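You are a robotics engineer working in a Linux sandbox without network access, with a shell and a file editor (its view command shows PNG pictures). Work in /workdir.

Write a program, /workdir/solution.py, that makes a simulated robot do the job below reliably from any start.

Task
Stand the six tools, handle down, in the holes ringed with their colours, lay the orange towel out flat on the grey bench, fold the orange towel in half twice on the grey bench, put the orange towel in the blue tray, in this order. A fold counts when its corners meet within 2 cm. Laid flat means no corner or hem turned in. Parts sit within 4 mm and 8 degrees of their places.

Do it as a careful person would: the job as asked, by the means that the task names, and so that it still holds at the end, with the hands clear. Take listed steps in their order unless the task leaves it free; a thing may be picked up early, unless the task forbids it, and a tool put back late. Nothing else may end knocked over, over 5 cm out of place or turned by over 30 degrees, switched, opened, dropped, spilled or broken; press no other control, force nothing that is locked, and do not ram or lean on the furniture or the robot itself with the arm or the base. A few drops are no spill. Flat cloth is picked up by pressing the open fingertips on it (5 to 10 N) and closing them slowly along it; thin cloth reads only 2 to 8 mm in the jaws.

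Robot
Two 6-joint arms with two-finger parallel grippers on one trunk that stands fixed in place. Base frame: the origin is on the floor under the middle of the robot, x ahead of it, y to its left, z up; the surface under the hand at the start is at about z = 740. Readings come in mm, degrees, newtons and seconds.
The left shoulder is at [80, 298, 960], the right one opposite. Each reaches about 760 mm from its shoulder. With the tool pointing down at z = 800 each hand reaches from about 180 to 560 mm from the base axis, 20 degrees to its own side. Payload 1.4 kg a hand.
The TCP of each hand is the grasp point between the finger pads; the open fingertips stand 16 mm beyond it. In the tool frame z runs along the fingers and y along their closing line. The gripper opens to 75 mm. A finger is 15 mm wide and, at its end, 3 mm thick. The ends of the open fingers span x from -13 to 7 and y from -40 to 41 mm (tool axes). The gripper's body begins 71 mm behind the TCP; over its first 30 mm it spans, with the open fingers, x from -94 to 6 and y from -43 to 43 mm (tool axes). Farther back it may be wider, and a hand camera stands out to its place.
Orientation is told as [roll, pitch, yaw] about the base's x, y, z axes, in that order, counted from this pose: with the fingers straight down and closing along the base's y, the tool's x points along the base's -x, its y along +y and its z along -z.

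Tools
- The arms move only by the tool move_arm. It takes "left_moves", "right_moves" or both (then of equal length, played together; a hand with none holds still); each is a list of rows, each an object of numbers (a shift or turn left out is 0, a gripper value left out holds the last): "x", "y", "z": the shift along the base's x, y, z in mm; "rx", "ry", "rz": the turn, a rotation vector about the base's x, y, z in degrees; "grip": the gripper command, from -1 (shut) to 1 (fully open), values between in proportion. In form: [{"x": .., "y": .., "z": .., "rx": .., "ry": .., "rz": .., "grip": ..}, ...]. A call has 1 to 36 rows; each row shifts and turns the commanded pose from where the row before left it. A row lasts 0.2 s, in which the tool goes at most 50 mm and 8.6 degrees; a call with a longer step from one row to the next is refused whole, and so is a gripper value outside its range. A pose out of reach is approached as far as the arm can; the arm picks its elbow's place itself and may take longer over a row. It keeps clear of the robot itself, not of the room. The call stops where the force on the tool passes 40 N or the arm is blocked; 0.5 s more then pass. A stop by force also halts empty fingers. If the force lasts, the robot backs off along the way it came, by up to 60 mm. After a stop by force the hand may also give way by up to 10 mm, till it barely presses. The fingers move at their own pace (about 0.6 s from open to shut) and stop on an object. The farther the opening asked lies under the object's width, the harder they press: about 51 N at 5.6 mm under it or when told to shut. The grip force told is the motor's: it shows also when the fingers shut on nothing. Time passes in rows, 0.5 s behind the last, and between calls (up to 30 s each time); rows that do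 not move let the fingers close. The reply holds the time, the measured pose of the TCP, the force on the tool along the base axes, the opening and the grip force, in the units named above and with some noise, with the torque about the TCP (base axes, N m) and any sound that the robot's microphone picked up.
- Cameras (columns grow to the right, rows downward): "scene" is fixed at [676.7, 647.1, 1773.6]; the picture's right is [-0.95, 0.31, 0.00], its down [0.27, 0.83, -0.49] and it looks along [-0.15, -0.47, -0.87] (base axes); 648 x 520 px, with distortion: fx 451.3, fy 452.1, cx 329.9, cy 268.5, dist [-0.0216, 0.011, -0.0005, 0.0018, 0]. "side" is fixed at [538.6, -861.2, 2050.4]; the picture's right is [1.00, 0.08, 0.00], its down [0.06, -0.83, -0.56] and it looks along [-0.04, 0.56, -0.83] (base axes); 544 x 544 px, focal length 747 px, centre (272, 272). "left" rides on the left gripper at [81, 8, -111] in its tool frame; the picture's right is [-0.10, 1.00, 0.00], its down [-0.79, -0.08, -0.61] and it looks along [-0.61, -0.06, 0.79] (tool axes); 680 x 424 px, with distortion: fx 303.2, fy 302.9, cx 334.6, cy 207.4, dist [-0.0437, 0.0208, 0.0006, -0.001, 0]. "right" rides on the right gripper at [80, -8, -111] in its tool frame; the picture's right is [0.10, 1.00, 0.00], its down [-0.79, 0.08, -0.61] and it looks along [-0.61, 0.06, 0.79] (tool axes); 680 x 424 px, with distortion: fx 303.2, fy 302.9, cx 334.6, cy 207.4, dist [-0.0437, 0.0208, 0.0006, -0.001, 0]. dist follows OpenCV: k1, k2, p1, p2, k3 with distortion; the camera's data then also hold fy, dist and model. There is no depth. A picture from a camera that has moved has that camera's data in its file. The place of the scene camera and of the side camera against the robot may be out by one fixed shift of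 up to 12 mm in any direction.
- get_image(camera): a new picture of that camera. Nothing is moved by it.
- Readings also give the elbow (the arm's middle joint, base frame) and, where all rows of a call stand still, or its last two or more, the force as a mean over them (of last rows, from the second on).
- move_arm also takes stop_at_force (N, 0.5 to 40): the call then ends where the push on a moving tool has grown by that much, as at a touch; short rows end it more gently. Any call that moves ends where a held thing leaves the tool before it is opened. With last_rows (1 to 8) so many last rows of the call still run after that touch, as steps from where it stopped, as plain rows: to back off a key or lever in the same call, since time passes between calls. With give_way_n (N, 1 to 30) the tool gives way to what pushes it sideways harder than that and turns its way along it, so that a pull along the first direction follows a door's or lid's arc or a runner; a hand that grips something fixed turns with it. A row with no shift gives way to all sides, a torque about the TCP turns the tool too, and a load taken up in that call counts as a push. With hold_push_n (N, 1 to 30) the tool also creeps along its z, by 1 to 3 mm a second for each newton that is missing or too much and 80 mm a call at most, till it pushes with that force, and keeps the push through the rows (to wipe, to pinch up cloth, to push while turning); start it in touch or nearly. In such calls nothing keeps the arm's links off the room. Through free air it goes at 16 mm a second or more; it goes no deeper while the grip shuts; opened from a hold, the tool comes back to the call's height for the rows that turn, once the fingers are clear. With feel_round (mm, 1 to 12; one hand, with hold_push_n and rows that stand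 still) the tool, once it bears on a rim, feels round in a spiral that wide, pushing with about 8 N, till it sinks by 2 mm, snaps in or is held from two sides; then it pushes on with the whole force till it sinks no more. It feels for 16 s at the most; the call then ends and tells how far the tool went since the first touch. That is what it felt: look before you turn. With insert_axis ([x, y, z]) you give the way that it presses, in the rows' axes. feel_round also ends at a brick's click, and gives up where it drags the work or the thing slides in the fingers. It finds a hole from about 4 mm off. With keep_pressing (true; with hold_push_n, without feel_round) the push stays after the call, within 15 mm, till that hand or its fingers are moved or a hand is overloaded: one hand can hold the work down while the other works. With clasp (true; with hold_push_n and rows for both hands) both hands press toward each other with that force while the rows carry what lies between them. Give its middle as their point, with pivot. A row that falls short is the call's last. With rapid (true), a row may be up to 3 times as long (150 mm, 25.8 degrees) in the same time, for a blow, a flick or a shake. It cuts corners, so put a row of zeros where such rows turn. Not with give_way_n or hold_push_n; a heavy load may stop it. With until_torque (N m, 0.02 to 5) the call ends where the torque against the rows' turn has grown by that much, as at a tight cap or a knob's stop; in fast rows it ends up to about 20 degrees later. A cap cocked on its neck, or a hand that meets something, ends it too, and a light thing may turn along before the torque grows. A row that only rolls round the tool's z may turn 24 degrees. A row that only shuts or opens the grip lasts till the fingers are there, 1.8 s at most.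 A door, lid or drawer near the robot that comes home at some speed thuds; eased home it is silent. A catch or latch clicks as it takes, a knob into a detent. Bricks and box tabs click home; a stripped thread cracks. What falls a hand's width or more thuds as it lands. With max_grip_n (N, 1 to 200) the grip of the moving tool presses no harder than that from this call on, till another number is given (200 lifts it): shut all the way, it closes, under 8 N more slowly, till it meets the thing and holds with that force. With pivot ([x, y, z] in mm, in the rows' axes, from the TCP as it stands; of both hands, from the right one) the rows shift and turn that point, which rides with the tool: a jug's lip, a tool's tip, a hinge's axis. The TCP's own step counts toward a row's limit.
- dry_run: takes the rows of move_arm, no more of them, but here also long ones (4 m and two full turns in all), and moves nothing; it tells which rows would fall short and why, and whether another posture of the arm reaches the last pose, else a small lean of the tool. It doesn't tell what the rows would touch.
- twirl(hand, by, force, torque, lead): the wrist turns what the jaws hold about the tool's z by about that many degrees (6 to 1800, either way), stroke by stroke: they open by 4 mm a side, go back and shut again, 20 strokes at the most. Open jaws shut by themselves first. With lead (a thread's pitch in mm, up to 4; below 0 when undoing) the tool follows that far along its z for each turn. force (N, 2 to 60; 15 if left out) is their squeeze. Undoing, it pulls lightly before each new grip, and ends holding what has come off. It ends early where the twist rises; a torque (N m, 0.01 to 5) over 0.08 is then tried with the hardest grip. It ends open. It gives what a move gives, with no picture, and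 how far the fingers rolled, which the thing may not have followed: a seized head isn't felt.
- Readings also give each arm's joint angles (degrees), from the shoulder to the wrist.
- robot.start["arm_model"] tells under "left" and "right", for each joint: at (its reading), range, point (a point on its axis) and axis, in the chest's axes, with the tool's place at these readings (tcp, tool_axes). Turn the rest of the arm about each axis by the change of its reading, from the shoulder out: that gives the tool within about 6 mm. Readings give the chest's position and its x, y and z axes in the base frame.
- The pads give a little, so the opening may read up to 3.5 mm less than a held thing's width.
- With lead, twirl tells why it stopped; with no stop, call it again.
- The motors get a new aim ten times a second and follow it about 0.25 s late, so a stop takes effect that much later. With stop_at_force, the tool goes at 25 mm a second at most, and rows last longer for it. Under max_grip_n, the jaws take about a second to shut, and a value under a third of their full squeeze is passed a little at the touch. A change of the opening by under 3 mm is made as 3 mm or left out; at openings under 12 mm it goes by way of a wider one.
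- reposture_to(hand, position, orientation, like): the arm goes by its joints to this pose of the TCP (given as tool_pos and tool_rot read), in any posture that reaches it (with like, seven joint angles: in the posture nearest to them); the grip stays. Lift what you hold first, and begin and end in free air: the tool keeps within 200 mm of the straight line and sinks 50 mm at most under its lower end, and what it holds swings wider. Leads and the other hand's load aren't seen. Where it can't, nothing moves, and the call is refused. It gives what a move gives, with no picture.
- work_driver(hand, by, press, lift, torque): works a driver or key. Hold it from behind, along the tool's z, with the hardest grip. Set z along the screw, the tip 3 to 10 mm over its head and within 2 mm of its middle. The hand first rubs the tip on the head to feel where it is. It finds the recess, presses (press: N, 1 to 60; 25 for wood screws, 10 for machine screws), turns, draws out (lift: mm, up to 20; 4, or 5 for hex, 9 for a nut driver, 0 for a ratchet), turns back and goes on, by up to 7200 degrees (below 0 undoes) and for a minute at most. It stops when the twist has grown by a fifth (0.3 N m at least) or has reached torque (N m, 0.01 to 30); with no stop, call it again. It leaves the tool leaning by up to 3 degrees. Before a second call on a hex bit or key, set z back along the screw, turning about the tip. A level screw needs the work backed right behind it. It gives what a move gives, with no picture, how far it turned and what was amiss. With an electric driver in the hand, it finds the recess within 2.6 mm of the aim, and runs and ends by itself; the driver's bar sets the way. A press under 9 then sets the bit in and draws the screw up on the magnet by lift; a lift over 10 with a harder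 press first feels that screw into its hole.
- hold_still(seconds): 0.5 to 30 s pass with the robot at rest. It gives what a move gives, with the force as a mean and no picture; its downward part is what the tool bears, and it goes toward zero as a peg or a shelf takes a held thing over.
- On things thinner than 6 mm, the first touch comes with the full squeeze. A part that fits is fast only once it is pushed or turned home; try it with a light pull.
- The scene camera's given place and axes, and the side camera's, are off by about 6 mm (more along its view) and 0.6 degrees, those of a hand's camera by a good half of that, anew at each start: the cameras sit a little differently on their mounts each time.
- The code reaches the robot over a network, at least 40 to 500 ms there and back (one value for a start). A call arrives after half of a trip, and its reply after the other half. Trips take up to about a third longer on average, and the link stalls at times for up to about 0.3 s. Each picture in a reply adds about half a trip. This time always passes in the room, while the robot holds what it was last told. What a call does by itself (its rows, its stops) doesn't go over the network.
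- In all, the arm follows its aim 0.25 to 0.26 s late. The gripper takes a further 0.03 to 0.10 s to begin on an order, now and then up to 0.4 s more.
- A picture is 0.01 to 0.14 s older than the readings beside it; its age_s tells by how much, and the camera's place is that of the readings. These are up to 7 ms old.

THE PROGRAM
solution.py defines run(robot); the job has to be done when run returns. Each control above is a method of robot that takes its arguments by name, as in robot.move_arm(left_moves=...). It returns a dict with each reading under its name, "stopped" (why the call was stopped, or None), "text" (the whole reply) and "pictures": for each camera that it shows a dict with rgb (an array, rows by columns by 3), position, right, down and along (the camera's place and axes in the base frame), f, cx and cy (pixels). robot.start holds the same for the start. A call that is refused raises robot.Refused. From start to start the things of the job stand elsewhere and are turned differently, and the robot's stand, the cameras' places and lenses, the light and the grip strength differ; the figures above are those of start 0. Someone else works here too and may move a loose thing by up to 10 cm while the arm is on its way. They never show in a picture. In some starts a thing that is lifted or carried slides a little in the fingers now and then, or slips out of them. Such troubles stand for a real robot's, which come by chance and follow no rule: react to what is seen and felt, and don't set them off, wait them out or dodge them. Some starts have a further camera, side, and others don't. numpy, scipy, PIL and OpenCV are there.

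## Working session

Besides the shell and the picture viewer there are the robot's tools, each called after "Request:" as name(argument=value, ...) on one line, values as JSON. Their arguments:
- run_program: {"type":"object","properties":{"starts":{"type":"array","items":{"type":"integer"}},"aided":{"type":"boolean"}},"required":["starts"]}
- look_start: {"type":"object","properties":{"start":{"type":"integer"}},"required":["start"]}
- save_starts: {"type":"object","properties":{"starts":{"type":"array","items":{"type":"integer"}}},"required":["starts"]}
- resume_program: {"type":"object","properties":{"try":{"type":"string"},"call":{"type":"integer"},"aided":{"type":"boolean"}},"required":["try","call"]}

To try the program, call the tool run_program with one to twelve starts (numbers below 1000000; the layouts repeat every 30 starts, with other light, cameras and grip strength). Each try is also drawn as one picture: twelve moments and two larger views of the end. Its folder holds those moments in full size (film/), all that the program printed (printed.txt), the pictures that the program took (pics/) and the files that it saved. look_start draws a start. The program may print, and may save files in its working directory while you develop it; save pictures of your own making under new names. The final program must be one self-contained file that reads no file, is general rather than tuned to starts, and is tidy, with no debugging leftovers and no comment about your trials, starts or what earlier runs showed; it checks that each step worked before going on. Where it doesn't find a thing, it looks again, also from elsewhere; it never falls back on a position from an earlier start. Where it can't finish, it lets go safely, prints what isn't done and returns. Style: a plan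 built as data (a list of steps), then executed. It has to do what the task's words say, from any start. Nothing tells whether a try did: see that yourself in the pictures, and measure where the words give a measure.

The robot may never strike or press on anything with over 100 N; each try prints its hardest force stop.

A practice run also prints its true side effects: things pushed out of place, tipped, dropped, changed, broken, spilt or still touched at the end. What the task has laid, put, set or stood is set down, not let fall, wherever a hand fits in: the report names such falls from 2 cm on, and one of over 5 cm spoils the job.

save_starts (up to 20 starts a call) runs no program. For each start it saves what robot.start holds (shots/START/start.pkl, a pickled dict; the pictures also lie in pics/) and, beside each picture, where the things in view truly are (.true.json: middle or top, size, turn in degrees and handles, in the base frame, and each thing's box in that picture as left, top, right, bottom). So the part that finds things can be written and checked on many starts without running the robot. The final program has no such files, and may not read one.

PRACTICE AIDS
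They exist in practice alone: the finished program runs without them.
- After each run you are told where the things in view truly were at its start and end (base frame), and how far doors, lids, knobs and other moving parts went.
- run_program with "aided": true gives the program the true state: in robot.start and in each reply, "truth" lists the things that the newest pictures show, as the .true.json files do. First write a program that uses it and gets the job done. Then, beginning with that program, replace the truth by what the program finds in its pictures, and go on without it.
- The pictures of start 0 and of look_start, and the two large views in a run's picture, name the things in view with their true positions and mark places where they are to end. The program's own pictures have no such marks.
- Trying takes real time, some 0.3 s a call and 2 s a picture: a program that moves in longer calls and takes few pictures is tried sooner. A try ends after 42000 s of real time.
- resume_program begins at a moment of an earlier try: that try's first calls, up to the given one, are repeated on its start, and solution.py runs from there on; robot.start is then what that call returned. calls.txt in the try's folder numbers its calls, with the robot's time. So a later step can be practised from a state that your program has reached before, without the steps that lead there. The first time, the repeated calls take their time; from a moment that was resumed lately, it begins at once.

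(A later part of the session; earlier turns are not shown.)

```bash
cd /workdir/dev/src; cat 68_finding* 70_cloth*
```

```text
# ---------------------------------------------------------------- finding the towel and the tray

TOWEL_LENGTH, TOWEL_WIDTH, LAYER = 408.0, 298.0, 6.0
WHOLE_BENCH, MID_BENCH = ((130, -640), (900, 480)), ((190, -420), (820, 330))
Tip = namedtuple('Tip', 'point inward flaw')
ROUNDED, SHAPELESS = 0.8, 1.0  # the flaws of a mere end of the outline, and of a place within it
BALL = np.vstack([box_corners(-np.ones(3), np.ones(3)) * 0.66, 1.15 * np.eye(3), -1.15 * np.eye(3)])


def disc(radius):
    return cv2.getStructuringElement(cv2.MORPH_ELLIPSE, (2 * int(radius) + 1,) * 2)


def grown(mask, radius):
    return cv2.dilate(mask.astype(np.uint8), disc(radius)) > 0


def largest_patch(mask):
    count, labels, stats, _ = cv2.connectedComponentsWithStats(mask.astype(np.uint8))
    return labels == 1 + stats[1:, cv2.CC_STAT_AREA].argmax() if count > 1 else mask


def over_area(view, low, high):
    """The pixels whose rays come down on this part of the bench."""
    height, width = view.free.shape
    ground = view.on_level(4.0 * np.stack(np.meshgrid(np.arange(width // 4), np.arange(height // 4)), -1) + 2, BENCH)[..., :2]
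    inside = ((ground > low) & (ground < high)).all(-1)
    return (cv2.resize(inside.astype(np.uint8), (width, height), interpolation=cv2.INTER_NEAREST) > 0) & (view.free > 0)


def patches_like(core, amount, least, floor, alike, area):
    """The patches that reach into the area and have the least share of the core's amount of colour, against what lies around the core."""
    if core.sum() < 120:
        return np.zeros_like(core)
    full, around = np.median(amount[core]), max(np.percentile(amount[grown(core, 20) & ~grown(core, 4)], 35), floor)
    mask = (amount > around + least * (full - around)) & alike
    mask = cv2.morphologyEx(cv2.morphologyEx(mask.astype(np.uint8), cv2.MORPH_OPEN, disc(1)), cv2.MORPH_CLOSE, disc(2))
    count, labels = cv2.connectedComponents(mask)
    strong = np.bincount(labels[area & (amount > 0.7 * full)], minlength=count)
    return (strong[labels] > 25 + 0.03 * np.bincount(labels.ravel())[labels]) & (mask > 0)


def mark_things(view, bounds):
    """Notes in the view which pixels show the towel, which must reach into the bounds, and which the tray."""
    red, green, blue = cv2.GaussianBlur(view.rgb.astype(np.float32), (0, 0), 0.7).transpose(2, 0, 1)
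    warmth, redness = (red - blue) / (red + green + blue + 15), (red - green) / (red - blue + 1e-3)
    area = over_area(view, *bounds)
    core = largest_patch(~grown(~(area & (warmth > 0.27) & (red > 45) & (abs(redness - 0.66) < 0.13)), 2))
    shade = np.median(redness[core]) if core.any() else 0
    view.towel = patches_like(core, warmth, 0.36, -0.03, (redness > shade - 0.11) & (redness < shade + 0.32), area)
    area = over_area(view, WHOLE_BENCH[0], (900, 100))
    view.tray = patches_like(largest_patch(area & (warmth < -0.13) & (abs(redness - 0.45) < 0.25)), -warmth, 0.28, -0.08, abs(redness - 0.45) < 0.5, area)


def look(scene, name, bounds=MID_BENCH):
    """A view with the towel and the tray marked in it, and all but the tray that may stand before them hidden."""
    view = scene.rig.look(name)
    beside_fingers = view.free > 0
    middle, half = np.array(PLATFORM)
    parts = [box_corners((-60, y, 793), (middle[0] + half[0] + 6, y + 110, 868)) for y in range(-440, 440, 110)]
    for arm in scene.rig.arms.values():
        centres, radii = body_of(arm.side, arm.pose, arm.width)
        balls = [centre + (radius + 8) * BALL for centre, radius in zip([arm_base(arm.side), *centres[:9]], [50, *radii[:9]])]
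        parts += [np.vstack(pair) for pair in zip(balls, balls[1:])]
        if arm.name != name:
            hand = gripper_parts(arm.width) + [box_corners((-30, -10, -190), (90, 10, -125))]
            parts += [(arm.pose[0] + part[:, None] @ arm.pose[1].T + 7 * BALL).reshape(-1, 3) for part in hand]
    view.hide(parts)
    mark_things(view, bounds)
    view.hide([scene.stand.to_base(box_corners((STAND_X - 15, -100, 0), (STAND_X + 15, 100, STAND_TOP + TOOL_LENGTH - HOLE_DEPTH + 5)))])
    board = view.covered_by([scene.board.to_base(box_corners((-175, -115, 0), (175, 115, BOARD_TOP + 2))),
                             scene.board.to_base(box_corners((-174, -85, 0), (100, 85, 42))),
                             scene.stand.to_base(box_corners((STAND_X - 32, -109, 0), (STAND_X + 32, 109, STAND_TOP + 3)))])
    view.free[board & ~view.covered_by([scene.board.to_base(board_outline(5))])] = 0
    # the fingers and the board shine orange beside the towel, so only a wide patch on the board counts
    wide = cv2.morphologyEx(view.towel.astype(np.uint8), cv2.MORPH_OPEN, disc(min(22 * view.focal[0] / length(view.pose[0] - scene.board.pose[0]), 30)))
    view.towel &= beside_fingers & (~board | (wide > 0))
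    return view


def overview(scene, arms):
    """Views from the fixed cameras, and from these hands raised at their own sides."""
    middle = at_height(scene.workplace + [190, 0], BENCH)
    goals = {}
    for arm in arms:
        R = hand_axes(-62 * arm.side, 3)
        goals[arm] = middle - 500 * R @ unit([-0.54, 0, 0.84]) - R @ arm.mount()[0], R
    travel(scene, goals, dict.fromkeys(arms, FULL_OPENING), rest=4)
    return [look(scene, name) for name in [arm.name for arm in arms] + list(scene.rig.fixed)]


def rim_of(view, mask, other):
    """Pixel places on the mask's outline where nothing else stands before it."""
    contours = cv2.findContours(mask.astype(np.uint8), cv2.RETR_EXTERNAL, cv2.CHAIN_APPROX_NONE)[0]
    uv = np.vstack([np.zeros((0, 2), int)] + [contour[::2, 0] for contour in contours])
    clear = cv2.erode(((view.free > 0) & ~other).astype(np.uint8), disc(3), borderValue=0)
    return uv[clear[uv[:, 1], uv[:, 0]] > 0] + 0.5


def rectangle(middle, yaw, half):
    """Corners, counter-clockwise from the one that is near and left at yaw 0."""
    return middle[:2] + np.array([[-1, 1], [-1, -1], [1, -1], [1, 1]]) * half @ rz(yaw)[:2, :2].T


def frame_yaw(corners):
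    """The heading of a rectangle's sides, within a quarter turn of the base's x."""
    return wrap(heading(corners[2] + corners[3] - corners[0] - corners[1]), 180)


def sizes_of(corners):
    """The lengths of the near, right, far and left side."""
    return length(np.roll(corners, -1, 0) - corners)


def outside_sides(corners, points):
    """How far each point lies outside each side of a convex outline."""
    sides = unit(np.roll(corners, -1, 0) - corners)
    normals = sides[:, ::-1] * [1, -1]
    return points[..., :2] @ normals.T - (corners * normals).sum(1)


def fit_slab(rims, corners, heights, firmness):
    """Fits the four corners of a slab that lies on the bench to its rims, given as pairs of a view and pixel places.

    heights gives its height at each side, and firmness how well it keeps its shape.
    Also tells what length of each side was seen, and how much of the rims near it agrees."""
    grounds = [np.vstack([view.on_level(uv, BENCH + z)[:, :2] for view, uv in rims if len(uv)] + [np.zeros((0, 2))]) for z in (1, 31)]
    first = corners - corners.mean(0)

    def misses(corners):
        low, high = (outside_sides(corners, ground) for ground in grounds)
        return np.minimum(low, low + (high - low) * (np.array(heights) - 1) / 30)

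    def misfit(x, near, scale, guess):
        corners = x[3:].reshape(4, 2) + x[:2] + first @ rz(x[2])[:2, :2].T
        miss = misses(corners)[near].max(1) / scale
        return np.concatenate([np.sign(miss) * np.sqrt(np.log1p(miss ** 2)), (x[:3] - guess) / [25, 25, 8], x[3:] * firmness])

    x = np.concatenate([corners.mean(0), np.zeros(9)])
    guess = x[:3].copy()
    for scale in (10, 4, 2):
        near = abs(misses(corners).max(1)) < 4 * scale
        x = least_squares(misfit, x, args=(near, scale, guess), max_nfev=20).x
        corners = x[3:].reshape(4, 2) + x[:2] + first @ rz(x[2])[:2, :2].T
    miss = misses(corners)
    agree = abs(miss.max(1)) < 6
    seen = [8.0 * len(np.unique(grounds[0][agree & (miss.argmax(1) == k)] @ unit(corners[(k + 1) % 4] - corners[k]) // 8)) for k in range(4)]
    return corners, np.array(seen), agree.sum() / max((abs(miss.max(1)) < 45).sum(), 1)


def creases_in(view):
    """The pixels of the towel at which its shading changes sharply: at ridges, and at hems that lie on it."""
    inner = cv2.erode((view.towel & (view.free > 0)).astype(np.uint8), disc(3), borderValue=0).astype(np.float32)
    level = np.log(view.rgb.astype(np.float32).sum(2) + 10)
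    fine, coarse = (cv2.GaussianBlur(level * inner, (0, 0), s) / (cv2.GaussianBlur(inner, (0, 0), s) + 1e-6) for s in (1.5, 4.5))
    return abs(fine - coarse) * inner > 0.06


class Footprint:
    """Where on a level the views show a thing, and where they show that there is none of it.

    Unknown things may stand before the fixed cameras, so these count only where no hand sees the bench."""

    def __init__(self, views, masks, z):
        self.plan = plan = Plan(*WHOLE_BENCH, 2.0)
        shown, self.bare, self.creased, settled = np.zeros((4, *plan.shape), bool)
        for view, mask in sorted(zip(views, masks), key=lambda pair: pair[0].name not in SIDES):
            here = plan.lay(view, mask.astype(np.float32), z) > 0.5
            clear = plan.lay(view, view.free * ~grown(view.towel & ~mask, 2), z) > 0.99
            shown |= here
            if view.name in SIDES:
                self.creased |= plan.lay(view, creases_in(view).astype(np.float32), z) > 0.5
                self.bare |= clear & ~here
                settled |= clear
            else:
                self.bare |= clear & ~here & ~settled
        covered = shown & ~self.bare
        self.covered = covered & largest_patch(grown(cv2.erode(covered.astype(np.uint8), disc(3)), 11))
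        self.cells = plan.xy[self.covered]
        self.area = len(self.cells) * plan.cell ** 2

    def creased_within(self, corners, margin):
        """The creased area that lies more than the margin inside an outline."""
        return (outside_sides(corners, self.plan.xy[self.creased]).max(1) < -margin).sum() * self.plan.cell ** 2

    def lack_at(self, corners):
        """How far each corner lies out on the bare bench."""
        return cdist(corners, self.plan.xy[~self.bare]).min(1)

    def end_toward(self, outward, near=None, pull=0.0):
        """The middle of the outline's end in a heading, as a tip; near restricts it to the surroundings of a point, to which pull draws it."""
        cells = self.cells if near is None else self.cells[length(self.cells - near[:2]) < 130]
        if len(cells) < 100:
            raise Failure('the towel is not in view')
        out = cells @ along(outward)[:2] - (pull * length(cells - near[:2]) if pull else 0)
        middle = cells[out > out.max() - 14].mean(0)
        point = cells[(length(cells - middle) - 0.9 * out).argmin()]
        return Tip(at_height(point, BENCH), heading(cells[length(cells - point) < 40].mean(0) - point), ROUNDED)

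    def tip_near(self, point, within):
        return min((tip for tip in self.tips() if length(tip.point - point) < within), key=lambda tip: length(tip.point - point), default=None)

    def box(self):
        """The least rectangle about the thing, or None."""
        if len(self.cells) < 1000:
            return None
        middle, size, yaw = cv2.minAreaRect(self.cells.astype(np.float32))
        return rectangle(np.array(middle), wrap(yaw, 90), np.array(size if abs(wrap(yaw, 180)) < 45 else size[::-1]) / 2)

    def is_packet(self):
        """Whether it is the towel, folded up."""
        box = self.box()
        return box is not None and 0.84 * sizes_of(box)[:2].prod() < self.area < 0.62 * TOWEL_LENGTH * TOWEL_WIDTH

    def tips(self):
        """The outline's tips, each as its place, the heading into the cloth, and how unlike a free square corner it is."""
        plan, rim = self.plan, self.covered & grown(self.bare, 1)
        filled = self.covered + 0.5 * (~self.covered & ~self.bare)
        near, far = (cv2.filter2D(filled, -1, disc(r / plan.cell) / disc(r / plan.cell).sum()) for r in (20, 46))
        share = np.where(rim, near + far, 9) / 2
        found = []
        while share.min() < 0.41 and len(found) < 8:
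            cell = np.unravel_index(share.argmin(), share.shape)
            away = plan.xy - plan.xy[cell]
            distance = length(away)
            share[distance < 36] = 9
            tip = self.covered & (distance < 44)
            flaw = abs(near[cell] - 0.27) + abs(far[cell] - 0.26) + 0.4 * self.creased[tip].mean()
            if tip.sum() > 0.09 * (distance < 44).sum():
                found.append(Tip(at_height(plan.xy[cell], BENCH), heading(away[tip].mean(0)), flaw))
        return found


def towel_footprint(views, z=BENCH + 4):
    return Footprint(views, [view.towel for view in views], z)


def fit_towel(views, corners, heights, firmness=0.1):
    return fit_slab([(view, rim_of(view, view.towel, view.tray)) for view in views if view.name in SIDES], corners, heights, firmness)


def fit_tray(scene, views):
    """Takes the tray's place from the views if they show it; tells whether they do."""
    rims = [(view, rim_of(view, view.tray, view.towel)) for view in views]
    guesses = [(scene.tray.pose[0], scene.tray.yaw)] if scene.tray else []
    box = Footprint(views, [view.tray for view in views], BENCH + TRAY_TOP / 2).box()
    if box is not None:
        guesses += [(box.mean(0), heading(box[3] - box[0]) + quarter) for quarter in (0, 90)]
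    for middle, yaw in guesses:
        corners, seen, share = fit_slab(rims, rectangle(middle, yaw, TRAY_HALF), [TRAY_TOP] * 4, 0.6)
        LOG('   tray', ''.join(view.name[0] for view in views), corners.mean(0), heading(corners[3] - corners[0]), seen, share)
        if share > 0.65 and seen[::2].sum() > 70 and seen[1::2].sum() > 70:
            scene.tray = Tray((*corners.mean(0), frame_yaw(corners)))
            return True
    return False


# ---------------------------------------------------------------- handling cloth

# A tip is pinched along its middle line, with the outer finger on the bench beside it.
TIP_OPENING, TIP_DEPTH = 60.0, 47.0
SLIDE_REACH = 612.0


def rub(rig, grips, opening, widths, force):
    """Presses the fingertips down while they go through these widths; from the opening to the last width, each hand goes from its first pose to its second."""
    aims = {}
    for arm, grip in grips.items():
        track = [arm.joints_for(raised(pose_between(*grip, (w - opening) / (widths[-1] - opening)), 1)) for w in np.append(widths[0], widths)]
        aims[arm] = [a + arm.lean_for(q, -(force + 0.3 * (k % 2)) * UP) for k, (a, q) in enumerate(zip(arm.aims(track), track))]
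    return rig.play(aims, dict.fromkeys(grips, [None, None, *widths[1:]]), rest=3)


def pinch(rig, grips, opening, force=4.0):
    """Presses the open fingertips on the cloth, closes them slowly along it, and tells whether they hold some.

    grips gives each arm's poses in touch with the bench, as it begins to close and as it ends."""
    poses = {arm: pose for arm, (pose, _) in grips.items()}
    rig.move({arm: [raised(pose, 24)] for arm, pose in poses.items()}, speed=110, openings=dict.fromkeys(grips, opening), rest=2)
    rig.settle({arm: raised(pose, 24) for arm, pose in poses.items()}, 1.6, 16 * UP, (1, 1, 0.3), tries=3)
    rig.move({arm: [raised(pose, 3)] for arm, pose in poses.items()}, speed=45, rest=1)
    LOG('  low', *[x for arm, pose in poses.items() for x in (tips_of(arm.pose) - tips_of(pose), arm.force)])
    for _ in range(3):
        if rub(rig, grips, opening, np.append(np.linspace(min(max(arm.width for arm in grips), opening), 13, 9), 0), force):
            break
    LOG('  shut', *[x for arm, (_, pose) in grips.items() for x in (tips_of(arm.pose) - tips_of(pose), arm.force, arm.width)], CORNERS())
    return all(map(holds_cloth, grips))


def slide(scene, strokes, force=1.5):
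    """Presses the shut fingertips lightly on the cloth and slides them; strokes lists each hand's points, with the axes that it should have there."""
    rig, stages = scene.rig, []
    poses = {arm: tips_at(*strokes[arm][0]) if arm in strokes else arm.pose for arm in rig.arms.values()}
    for places in zip(*strokes.values()):
        poses = free_poses(scene, dict(zip(strokes, places)), poses)
        stages.append({arm: poses[arm] for arm in strokes})
    LOG('   stages', {arm.name[0]: ' '.join('%d/%d/%d/%d' % (yaw_of(p[1]), np.degrees(np.arccos(np.clip(-p[1][2, 2], -1, 1))), arm.slack(p), scene.room(arm, p, 0, s.get(rig.other(arm)))) for s in stages for p in [s[arm]]) for arm in strokes})
    first, last = stages[0], stages[-1]
    travel(scene, {arm: raised(pose, 32) for arm, pose in first.items()}, dict.fromkeys(first, 0), rest=2)
    rig.settle({arm: raised(pose, 24) for arm, pose in first.items()}, 3.0, 16 * UP, (1, 1, 0.3), tries=2)
    rig.move({arm: [raised(pose, -2)] for arm, pose in first.items()}, speed=45, rest=3, push=-force * UP)
    LOG('  pressed', force, *[x for arm, pose in first.items() for x in (arm.name[0], tips_of(arm.pose) - tips_of(pose), arm.force)], CORNERS())
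    offsets = {arm: tips_of(arm.pose) - tips_of(pose) for arm, pose in first.items()}
    leads = dict.fromkeys(first, np.zeros(3))
    for stage in stages[1:] + [last] * 5:
        rig.move({arm: [(p + offsets[arm] + leads[arm], R)] for arm, (p, R) in stage.items()}, speed=45, rest=2, push=-force * UP)
        misses = {arm: at_height(tips_of(pose) + offsets[arm] - tips_of(arm.pose), 0) for arm, pose in stage.items()}
        LOG('  slid', *[x for arm in stage for x in (arm.name[0], 'miss', tips_of(stage[arm]) + offsets[arm] - tips_of(arm.pose), arm.force)], CORNERS())
        if stage is last:
            misses = {arm: miss for arm, miss in misses.items() if miss @ unit(strokes[arm][-1][0] - strokes[arm][-2][0]) > 3}
        if not misses:
            break
        leads.update({arm: leads[arm] + miss * min(1.2 if stage is last else 0.7, 9 / length(miss)) for arm, miss in misses.items()})
    rig.move({arm: [raised(arm.pose, 45)] for arm in first}, speed=80, rest=0)


def check_holding(arms):
    for arm in arms:
        if not holds_cloth(arm):
            raise Failure('the towel is not in the %s hand' % arm.name)


def carry_cloth(scene, ways, speed=130.0, rest=1):
    done = carry(scene, ways, speed, rest)
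    check_holding(ways)
    if not done:
        raise Failure('the arms were stopped: %s' % scene.rig.stopped)


def draw(scene, ways, speed=130.0, rest=1):
    """Takes held tips through points, each given against the workplace with the heading in which the cloth runs from the hand."""
    origin = at_height(scene.workplace, BENCH)
    carry_cloth(scene, {arm: [(origin + point, rz(inward) @ scene.holds[arm]) for point, inward in way] for arm, way in ways.items()}, speed, rest)


def let_go(scene, ways, opening):
    """Opens the hands while they take their first step, and moves them on; ways lists each hand's shifts from where it is."""
    rig = scene.rig
    poses = {arm: arm.pose for arm in ways}
    rig.move({arm: [shifted(poses[arm], way[0])] for arm, way in ways.items()}, speed=60, openings=dict.fromkeys(ways, opening), rest=3)
    carry(scene, {arm: [(tips_of(poses[arm]) + shift, poses[arm][1]) for shift in way[1:]] for arm, way in ways.items()}, speed=90, rest=0)


def tip_pose(scene, arm, tip):
    """The cost and pose for pinching a tip, best with the hand's front toward its own side of the cloth, and never across the tray's wall."""
    point = tip.point + (TIP_DEPTH - TIP_OPENING / 2) * along(tip.inward) + floor_under(scene, tip.point) * UP
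    swerves = [swerve for swerve in (*range(-50, 51, 10), *range(130, 231, 10))
               if scene.tray.gap(point + np.outer(np.linspace(-36, 36, 9), along(tip.inward + swerve))).min() > 14]
    options = [(abs(wrap(swerve, 180)) + 30 * (swerve > 90) + 0.4 * abs(lean), tips_at(point, hand_axes(tip.inward + 90 * arm.side + swerve, lean)))
               for swerve in swerves for lean in (0, 8, 16, 22, 28, 33, 38, 43, -8, -16)]
    return cheapest(scene, arm, options, TIP_OPENING, scene.rig.other(arm).pose, (0, 70))


def floor_under(scene, point):
    """The height above the bench of what lies under a point."""
    on_board = (abs(scene.board.to_local(point)[:2]) < BOARD_HALF).all()
    return BOARD_TOP if on_board else TRAY_FLOOR * (abs(scene.tray.to_local(point)[:2]) < TRAY_HALF).all()


def reach_tip(scene, arm, tip):
    cost, pose = tip_pose(scene, arm, tip)
    if cost > 160:
        raise Failure('the %s hand cannot get at the towel' % arm.name)
    return pose


def sight_tip(scene, arm, tip):
    """Takes the open hand over a tip, and returns the tip as the hand sees it from there."""
    first = tip
    for _ in range(3):
        travel(scene, {arm: raised(reach_tip(scene, arm, tip), 70)}, {arm: TIP_OPENING}, rest=4)
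        if tip.flaw == SHAPELESS:
            break
        view = look(scene, arm.name)
        DUMP('tip', [view])
        footprint, sought = towel_footprint([view]), tip
        tip = footprint.tip_near(sought.point, 35) or footprint.end_toward(first.inward + 180, first.point, 0.6)
        LOG('  tip', arm.name, *sought, 'seen', *tip, CORNERS())
        if length(tip.point - sought.point) < 40:
            break
    return tip


def take_tip(scene, arm, tip):
    """Pinches a tip, harder if the first pinch misses, and lifts it a little; tells whether it was a clean corner."""
    for force in (2.5 if tip.flaw == SHAPELESS else 4.0, 8.0):
        tip = sight_tip(scene, arm, tip)
        pose = reach_tip(scene, arm, tip)
        if length(turn_of(pose[1] @ arm.pose[1].T)) > 25:
            travel(scene, {arm: raised(pose, 70)}, rest=0)
        if pinch(scene.rig, {arm: (pose, shifted(pose, 8 * along(tip.inward)))}, TIP_OPENING, force):
            carry(scene, {arm: [(tips_of(pose) + 45 * UP + 20 * along(tip.inward), pose[1])]})
            if holds_cloth(arm):
                break
        LOG('TROUBLE missed', CORNERS())
    check_holding([arm])
    scene.holds[arm] = hand_axes(90 * arm.side + wrap(yaw_of(pose[1]) - tip.inward + 90, 180))
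    return tip.flaw < 0.3 and arm.width < 5.6


def put_down(scene, arms):
    """Lets go of the cloth that these hands hold; if it is lifted, it is first lowered onto the free bench or, failing that, where it is."""
    rig, arms = scene.rig, [arm for arm in arms if holds_cloth(arm)]
    if not arms:
        return
    both = all(map(holds_cloth, rig.arms.values()))
    ways = {}
    for arm in arms:
        tips = tips_of(arm.pose)
        place = at_height(scene.workplace + [np.clip(tips[0] - scene.workplace[0], 40 if both else 150, 260), 135 * arm.side * both], BENCH + 30)
        ways[arm] = [(at_height(place, max(tips[2], BENCH + 90)), arm.pose[1]), (place, hand_axes(yaw_of(arm.pose[1])))]
    try:
        if max(tips_of(arm.pose)[2] for arm in arms) > BENCH + 35:
            if not both:
                travel(scene, {rig.other(arms[0]): rest_pose(rig.other(arms[0]))}, rest=0)
            carry(scene, ways, speed=110)
        let_go(scene, dict.fromkeys(arms, [8 * UP, 110 * UP]), 45)
    except Failure as failure:
        LOG('TROUBLE put down', failure)
        drops = {arm: next((drop for drop in range(5, 500, 5) if scene.room(arm, raised(arm.pose, -drop), 45) < 20), 5) - 5 for arm in arms}
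        rig.move({arm: [raised(arm.pose, -drop)] for arm, drop in drops.items()}, speed=80)
        rig.grip(arms, [45] * 3)
```

```bash
cd /workdir/dev/src; cat 72_tray* 74_flatten*
```

```text
# ---------------------------------------------------------------- making room between the board and the tray

WALL_OPENING = 40.0
NEAREST_TRAY = 400.0  # nearer to the robot, the hand has no room to lay the towel into it


def find_tray(scene, views):
    """Finds the tray in the views or, failing that, from several places of the right hand."""
    for xy in ((450, -320), (330, -300), (560, -330), (450, -150), (450, -480), None):
        if fit_tray(scene, views):
            return scene.book_tray()
        views = [look(scene, 'right')] if xy and look_at(scene.rig, scene.rig.right, at_height(xy, BENCH), 430) else []
    raise Failure('the tray is not in view')


def wall_grip(scene, goal, towel):
    """The hand's pose, in the tray's frame, that takes a wall clear of the towel and can take it to the goal."""
    tray, arm, options = scene.tray, scene.rig.right, []
    for normal, (out, half) in zip((0, 90, 180, 270), (TRAY_HALF, TRAY_HALF[::-1]) * 2):
        for s in np.arange(-120, 121, 20):
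            point = (out - TRAY_WALL / 2) * along(normal) + s * along(normal + 90)
            near_towel = (length(towel.cells - tray.to_base(point)[:2]) < 45).any()
            options += [(0.15 * abs(s) + 0.6 * abs(lean) + 15 * (normal % 180 == 0) + 100 * near_towel, tips_at(point + 13 * UP, hand_axes(normal + yaw, lean)))
                        for yaw in (-90, 90) for lean in (0, 10, 20, 30, -10) if abs(s) < half - 25]
    for _, grip in sorted(options, key=lambda option: option[0]):
        poses = [raised(chain(frame, grip), lift) for frame in (tray.pose, goal) for lift in (0, 70)]
        if all(arm.slack(pose) > SLACK_WANTED for pose in poses) and all(scene.room(arm, pose, WALL_OPENING, but=tray) > 12 for pose in poses):
            return grip
    raise Failure('the hand cannot get at the tray')


def shift_tray(scene, goal, towel):
    """Slides the tray by its wall to the goal."""
    rig, arm, before = scene.rig, scene.rig.right, scene.tray
    change = np.append(goal.place[:2] - before.place[:2], wrap(goal.yaw - before.yaw, 180))
    grip = wall_grip(scene, Tray(before.place + change).pose, towel)
    travel(scene, {arm: raised(scene.tray.placed(grip), 70)}, {arm: WALL_OPENING}, rest=4)
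    view = look(scene, 'right')
    DUMP('wall', [view])
    seen = fit_tray(scene, [view]) or fit_tray(scene, [view] + [look(scene, name) for name in rig.fixed])
    if not seen or length(scene.tray.pose[0] - before.pose[0]) > 40 or abs(scene.tray.yaw - before.yaw) > 10:
        raise Failure('the tray has moved')
    tray, goal, scene.tray_touched = scene.tray, Tray(scene.tray.place + change), True
    rig.move({arm: [raised(tray.placed(grip), 30)]}, speed=90, rest=2)
    rig.settle({arm: raised(tray.placed(grip), 30)}, 2.5, tries=2)
    rig.move({arm: [tray.placed(grip)]}, speed=50, rest=2)
    rig.grip([arm], [26, 13, 0], rest=2)
    LOG('  wall', arm.width, grip[0], goal.place, arm.force)
    if 0.8 < arm.width < 9:
        held = chain(undo(arm.pose), tray.pose)
        rig.move({arm: [raised(chain(goal.pose, undo(held)), 2)]}, speed=60, rest=3)
        middle, axes = chain(arm.pose, held)
        scene.tray = Tray((*middle[:2], heading(axes[:, 0])))
    let_go(scene, {arm: [2 * UP, 70 * UP]}, 30)


def plan_workplace(scene):
    """Chooses where the towel is to lie; returns the tray as it has to stand for that."""
    board, home = scene.board.to_base(board_outline()), scene.tray_home
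    left, right = min(board[:, 1].min(), scene.stand.to_base(box_corners((STAND_X - 27, -110, 0), (STAND_X + 27, 110, 0)))[:, 1].min()), home.corners[:, 1].max()
    half = TOWEL_WIDTH / 2
    y = min(left - half - 28, max(right + half + 62, 0))
    scene.workplace = np.array([np.clip(min(board[:, 0].min(), home.corners[:, 0].min()) + 8, 245, 272), y])
    LOG('workplace', scene.workplace, left, right, 'moved', scene.tray_moved, TRUTH('blue tray') and (TRUTH('blue tray')['centre'], TRUTH('blue tray')['yaw']))
    x = max(home.place[0], NEAREST_TRAY)
    if right < y - half - 48:
        return Tray((x, *home.place[1:]))
    return Tray((x, min(y - half - 62 - TRAY_HALF[1], home.place[1]), 0))


def make_room(scene):
    """Sees to it that the towel has room to lie flat; returns fresh views of the bench."""
    rig = scene.rig
    for tries in range(5):
        views = overview(scene, [rig.left, rig.right])
        DUMP('over', views)
        find_tray(scene, views[1:3])
        goal = plan_workplace(scene)
        if scene.tray.corners[:, 1].max() < scene.workplace[1] - TOWEL_WIDTH / 2 - 42 and (tries or scene.tray.is_near(goal, 32, 15)):
            return views
        try:
            shift_tray(scene, goal, towel_footprint(views))
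        except Failure as failure:
            LOG('TROUBLE', failure)
    raise Failure('the tray leaves no room for the towel')


def return_tray(scene):
    """Puts the tray back if it had to make much room, or was dragged."""
    rig = scene.rig
    for _ in range(5):
        views = overview(scene, [rig.right])
        find_tray(scene, views[:2])
        LOG('  home', scene.tray_moved)
        if scene.tray.is_near(scene.tray_home, 22, 12):
            return
        try:
            shift_tray(scene, scene.tray_home, towel_footprint(views, BENCH + 15))
        except Failure as failure:
            LOG('TROUBLE', failure)
    raise Failure('the tray is not back in its place')


# ---------------------------------------------------------------- laying the towel flat
# Hung by one corner, the towel shows the opposite one; held by both and trailed, it shows the other two.
# Held by a hem and trailed, it lays the opposite hem out clean. Places are given against the workplace.

EDGE_INSET = TIP_DEPTH / np.sqrt(2)
# Throws: how far out and how high the hands are, row by row. They swing the hanging towel out and drop it, so that its end cannot tuck under.
THROW_END = (168, 490), (202, 497), (278, 500), (320, 500), (318, 495), (280, 460), (247, 396), (220, 325), (197, 290)
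THROW_FLAPS = (330, 290), (283, 275), (243, 252), (208, 220), (173, 187), (138, 155), (100, 120)
THROW_NEAR = (298, 422), (290, 431), (216, 427), (138, 434), (135, 435), (188, 371), (209, 297), (216, 236), (222, 213)
THROW_FAR = (180, 420), (235, 426), (320, 432), (375, 430), (375, 420), (345, 385), (310, 315), (275, 245), (230, 195), (195, 170)
HEM_SPAN = 250.0  # between hands that hold a short hem taut by its corners


def find_towel(scene, views):
    """The towel's footprint in the views or, failing that, as the hands see it from other places."""
    for xy in ((450, -250), (600, -50), (450, 250), (300, 60), (450, -480), None):
        footprint = towel_footprint(views)
        if footprint.box() is not None:
            return footprint
        if xy:
            arm = scene.rig.left if xy[1] > 0 else scene.rig.right
            withdraw(scene.rig)
            views = [look(scene, arm.name)] if look_at(scene.rig, arm, at_height(xy, BENCH), 430) else []
    raise Failure('it is nowhere to be seen')


def pick_up(scene, footprint):
    """Takes the towel by a tip or, if it lies folded or tips have not served, by its upper layer; returns the hand that has it."""
    rig, middle = scene.rig, at_height(footprint.cells.mean(0), BENCH)
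    ends = [footprint.end_toward(a) for a in range(0, 360, 45)] + footprint.tips()
    within = [Tip(end.point + 50 * along(end.inward), end.inward, SHAPELESS) for end in ends]
    scene.pickups += 1
    layered = scene.pickups % 4 == 0 or footprint.is_packet()
    for tips in [ends] * (not layered) + [within, [Tip(middle, a, SHAPELESS) for a in range(0, 360, 90)]]:
        options = [(tip_pose(scene, arm, tip)[0] + 400 * tip.flaw - 0.6 * length(tip.point - middle) + 60 * (arm is rig.left)
                    + layered * 0.5 * (tip.point - middle) @ along(135), arm, tip) for tip in tips for arm in (rig.right, rig.left)]
        _, arm, tip = min(options, key=lambda option: option[0])
        try:
            take_tip(scene, arm, tip)
            return arm
        except Failure as failure:
            LOG('TROUBLE', failure, CORNERS())
            put_down(scene, [arm])
            travel(scene, {arm: rest_pose(arm)})
    raise Failure('neither hand gets hold of the towel')


def throw(scene, ways, rows):
    """Plays a throw; ways turns its rows into the hands' ways."""
    draw(scene, ways(rows[:1]), speed=110, rest=6)
    LOG('  hang', *[arm.width for arm in scene.rig.arms.values()], CORNERS())
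    t = _STATE['t']
    draw(scene, ways(rows[1:]), speed=None)
    LOG('  thrown', _STATE['t'] - t, len(rows), *[tips_of(arm.pose) - at_height(scene.workplace, BENCH) for arm in ways(rows)], CORNERS())


def side_by_side(scene, y, gap, inward, rows):
    """Both hands' ways through these distances and heights; the cloth runs from the right hand in the inward heading, and mirrored from the left."""
    return {arm: [((x, y + arm.side * gap / 2, height), -inward * arm.side) for x, height in rows] for arm in scene.rig.arms.values()}


def stretch(scene):
    """Lifts the towel with both hands and draws them apart until it is taut; returns how far apart they are then."""
    def span():
        return length(tips_of(scene.rig.left.pose) - tips_of(scene.rig.right.pose))

    draw(scene, side_by_side(scene, -25, np.clip(span(), 215, 380), 90, [(200, 200), (270, 300)]), rest=0)
    for gap in (285, 380, 470):
        if gap > span() + 30:
            draw(scene, side_by_side(scene, -25, gap, 90, [(270, 300)]), speed=70, rest=2)
            LOG('  stretch', gap, span(), *[x for arm in scene.rig.arms.values() for x in (arm.width, arm.force)], CORNERS())
            if span() < gap - 18:
                break
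    return span()


def trail(scene, arm):
    """Lets the towel hang from one hand and trails it on the bench; returns its end or, if that hung short, its cleanest tip."""
    other, inward = scene.rig.other(arm), -40 * arm.side

    def ways(rows):
        return {arm: [(np.array([25, 170 * arm.side, height]) + out * along(inward), inward) for out, height in rows]}

    travel(scene, {other: rest_pose(other)}, rest=0)
    draw(scene, ways([(230, 250), (THROW_END[0][0], 440)]), speed=150, rest=0)
    throw(scene, ways, THROW_END)
    draw(scene, ways([(0, 190)]))
    views = overview(scene, [other])
    DUMP('trail', views)
    footprint, hand = towel_footprint(views), at_height(tips_of(arm.pose), BENCH)
    tips = [footprint.end_toward(inward)]
    LOG('  trail', tips_of(arm.pose), *tips[0], length(tips[0].point - hand), CORNERS())
    if length(tips[0].point - hand) < 300:
        tips += [tip for tip in footprint.tips() if length(tip.point - hand) > 130 and tip_pose(scene, other, tip)[0] < 120]
    return min(tips, key=lambda tip: 700 * tip.flaw - length(tip.point - hand))


def take_diagonal(scene, footprint):
    """Takes the towel by a tip, and then by its end, hand over hand, until they hold opposite corners; returns how far apart these are."""
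    arm = pick_up(scene, footprint)
    for _ in range(4):
        other = scene.rig.other(arm)
        take_tip(scene, other, trail(scene, arm))
        span = stretch(scene)
        if span > 385:
            return span
        let_go(scene, {arm: [np.array([0, -10 * arm.side, 0]), np.array([0, 50 * arm.side, 50])]}, 50)
        arm = other
    raise Failure('the towel does not hang out')


def trade_corner(scene, span):
    """Trails the towel by its diagonal; the hand that is farther from the free corner then takes that one, which puts a short hem between the hands."""
    rig, middle = scene.rig, at_height((scene.workplace[0] + 240, 0), BENCH)
    throw(scene, partial(side_by_side, scene, -25, span - 8, 90), THROW_FLAPS)
    draw(scene, side_by_side(scene, -scene.workplace[1], span - 15, 90, [(25, 75)]), speed=110, rest=3)
    views = [look(scene, name) for name in [*SIDES, *rig.fixed]]
    DUMP('tips', views)
    footprint = towel_footprint(views)
    tips = [tip for tip in footprint.tips() if length(tip.point - middle) < 170] + [footprint.end_toward(0, middle)]
    tip = min(tips, key=lambda tip: 400 * tip.flaw - tip.point[0])
    arm = max(rig.arms.values(), key=lambda arm: length(tips_of(arm.pose) - tip.point))
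    LOG('  flaps', arm.name, [(t.point[:2].astype(int).tolist(), round(float(t.flaw), 2)) for t in tips], CORNERS())
    put_down(scene, [arm])
    take_tip(scene, arm, tip)


def near_hem(scene, footprint):
    """The left and the right tip of a short hem that lies toward the robot and in reach, or None."""
    rig, found = scene.rig, []
    tips = [tip for tip in footprint.tips() if tip.flaw < 0.4] + [footprint.end_toward(a) for a in (135, -135)]
    for left in tips:
        for right in tips:
            span, run = length(left.point - right.point), heading(right.point - left.point)
            angles = wrap(np.array([left.inward - run, run + 180 - right.inward]))
            if 235 < span < 325 and abs(wrap(run + 90)) < 40 and abs(angles - 45).max() < 40:
                cost = max(tip_pose(scene, rig.left, left)[0], tip_pose(scene, rig.right, right)[0])
                LOG('  hem', left.point, right.point, span, angles, left.flaw, right.flaw, cost, footprint.area)
                found += [(left.flaw + right.flaw + (abs(span - 292) + abs(angles - 45).sum()) / 100, left, right)] * bool(cost < 150)
    return min(found, key=lambda hem: hem[0])[1:] if found and footprint.area > 0.55 * TOWEL_LENGTH * TOWEL_WIDTH else None


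def lay_near(scene, inward):
    """Throws the towel toward the robot by the held hem, so that the other hem lies clean and near."""
    ways = partial(side_by_side, scene, -25, HEM_SPAN, inward)
    draw(scene, ways([(230, 200), (THROW_NEAR[0][0], 380)]), rest=0)
    throw(scene, ways, THROW_NEAR)
    draw(scene, ways([(335, 190), (335, 35)]))
    LOG('  AWAY', 2, scene.workplace, CORNERS())
    let_go(scene, dict.fromkeys(scene.rig.arms.values(), [8 * UP, 110 * UP]), 50)


def lay_far(scene):
    """Throws the towel out by the held hem, and draws it flat toward the robot."""
    ways = partial(side_by_side, scene, -4, HEM_SPAN, 20)
    draw(scene, ways([(171, 200), (THROW_FAR[0][0], 380)]), rest=0)
    throw(scene, ways, THROW_FAR)
    draw(scene, side_by_side(scene, -4, HEM_SPAN, 45, [(EDGE_INSET + 55, 45), (EDGE_INSET, 10)]), speed=90, rest=2)
    LOG('  TOWARD', 3, scene.workplace, CORNERS())
    let_go(scene, {arm: [np.array([-3, 3 * arm.side, 6]), np.array([-12, 12 * arm.side, 70])] for arm in scene.rig.arms.values()}, 40)


def smooth(scene):
    """Strokes that end of the spread towel outward which is farther from where it should lie."""
    rig, corners = scene.rig, scene.towel
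    shifts = rectangle(scene.workplace + [TOWEL_LENGTH / 2 - 2, 0], 0, (TOWEL_LENGTH / 2 + 8, TOWEL_WIDTH / 2 + 2)) - corners
    shifts[:, 0] = [min(shifts[0, 0], -3), min(shifts[1, 0], -3), max(shifts[2, 0], 3), max(shifts[3, 0], 3)]
    strokes = {}
    for arm, k in zip((rig.left, rig.right), max(([0, 1], [3, 2]), key=lambda end: length(shifts[end]).max())):
        inward, across = unit(corners[3 - k] - corners[k]), unit(corners[k ^ 1] - corners[k])
        points, shift = corners[k] + 35 * across + np.outer(np.arange(40, 200, 5), inward), shifts[k] * min(1, 65 / length(shifts[k]))
        point = points[(length(points + shift - arm_base(arm.side)[:2]) < SLIDE_REACH).argmax()]
        ends = [at_height(p, BENCH + LAYER) for p in (point, point + shift)]
        R = free_pose(scene, arm, max(ends, key=lambda p: length(p - arm_base(arm.side))), hand_axes(heading(ends[0] - arm_base(arm.side)) - 35 * arm.side), 0)[1]
        strokes[arm] = [(p, R) for p in ends]
    LOG('  SMOOTH', 'near' if k == 1 else 'far', *[x[0][:2] for s in strokes.values() for x in s], CORNERS())
    slide(scene, strokes)


def lies_flat(scene, views):
    """Whether the towel lies flat, and on the workplace."""
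    return lies_as(FLAT, scene, views) and length(scene.towel[:2].mean(0) - scene.workplace) < 35 and abs(frame_yaw(scene.towel)) < 6


def lay_flat(scene):
    """Spreads the towel out on the workplace, whatever state it is in.

    A spread towel is smoothed and a near hem is thrown out; if that does not do, the towel is turned end for end, and at last taken up anew."""
    arms, hems, strokes = list(scene.rig.arms.values()), 0, 0
    for _ in range(30):
        views = make_room(scene)
        if lies_flat(scene, views):
            return
        LOG('UNFLAT', REPORT())
        if _STATE['t'] > VAR.get('until', 1e9): break
        footprint = find_towel(scene, views)
        strokes = strokes + 1 if strokes < 4 and lies_as(SPREAD, scene, views) and length(scene.towel[:2].mean(0) - scene.workplace) < 90 else 0
        scene.tray_touched = True
        try:
            if strokes:
                smooth(scene)
                continue
            hem = near_hem(scene, footprint) if hems < 7 else None
            hems = hems + 1 if hem else 0
            if not hem:
                trade_corner(scene, take_diagonal(scene, footprint))
                lay_near(scene, 160)
            elif all([take_tip(scene, arm, tip) for arm, tip in zip(arms, hem)]) and hems % 4:
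                lay_far(scene)
            else:
                lay_near(scene, 20)
        except TROUBLES as failure:
            print('Taking the towel up again: %s.' % failure)
            LOG('TROUBLE', failure, CORNERS(), '' if isinstance(failure, Failure) else traceback.format_exc())
            put_down(scene, arms)
    raise Failure('it does not come to lie flat')
```

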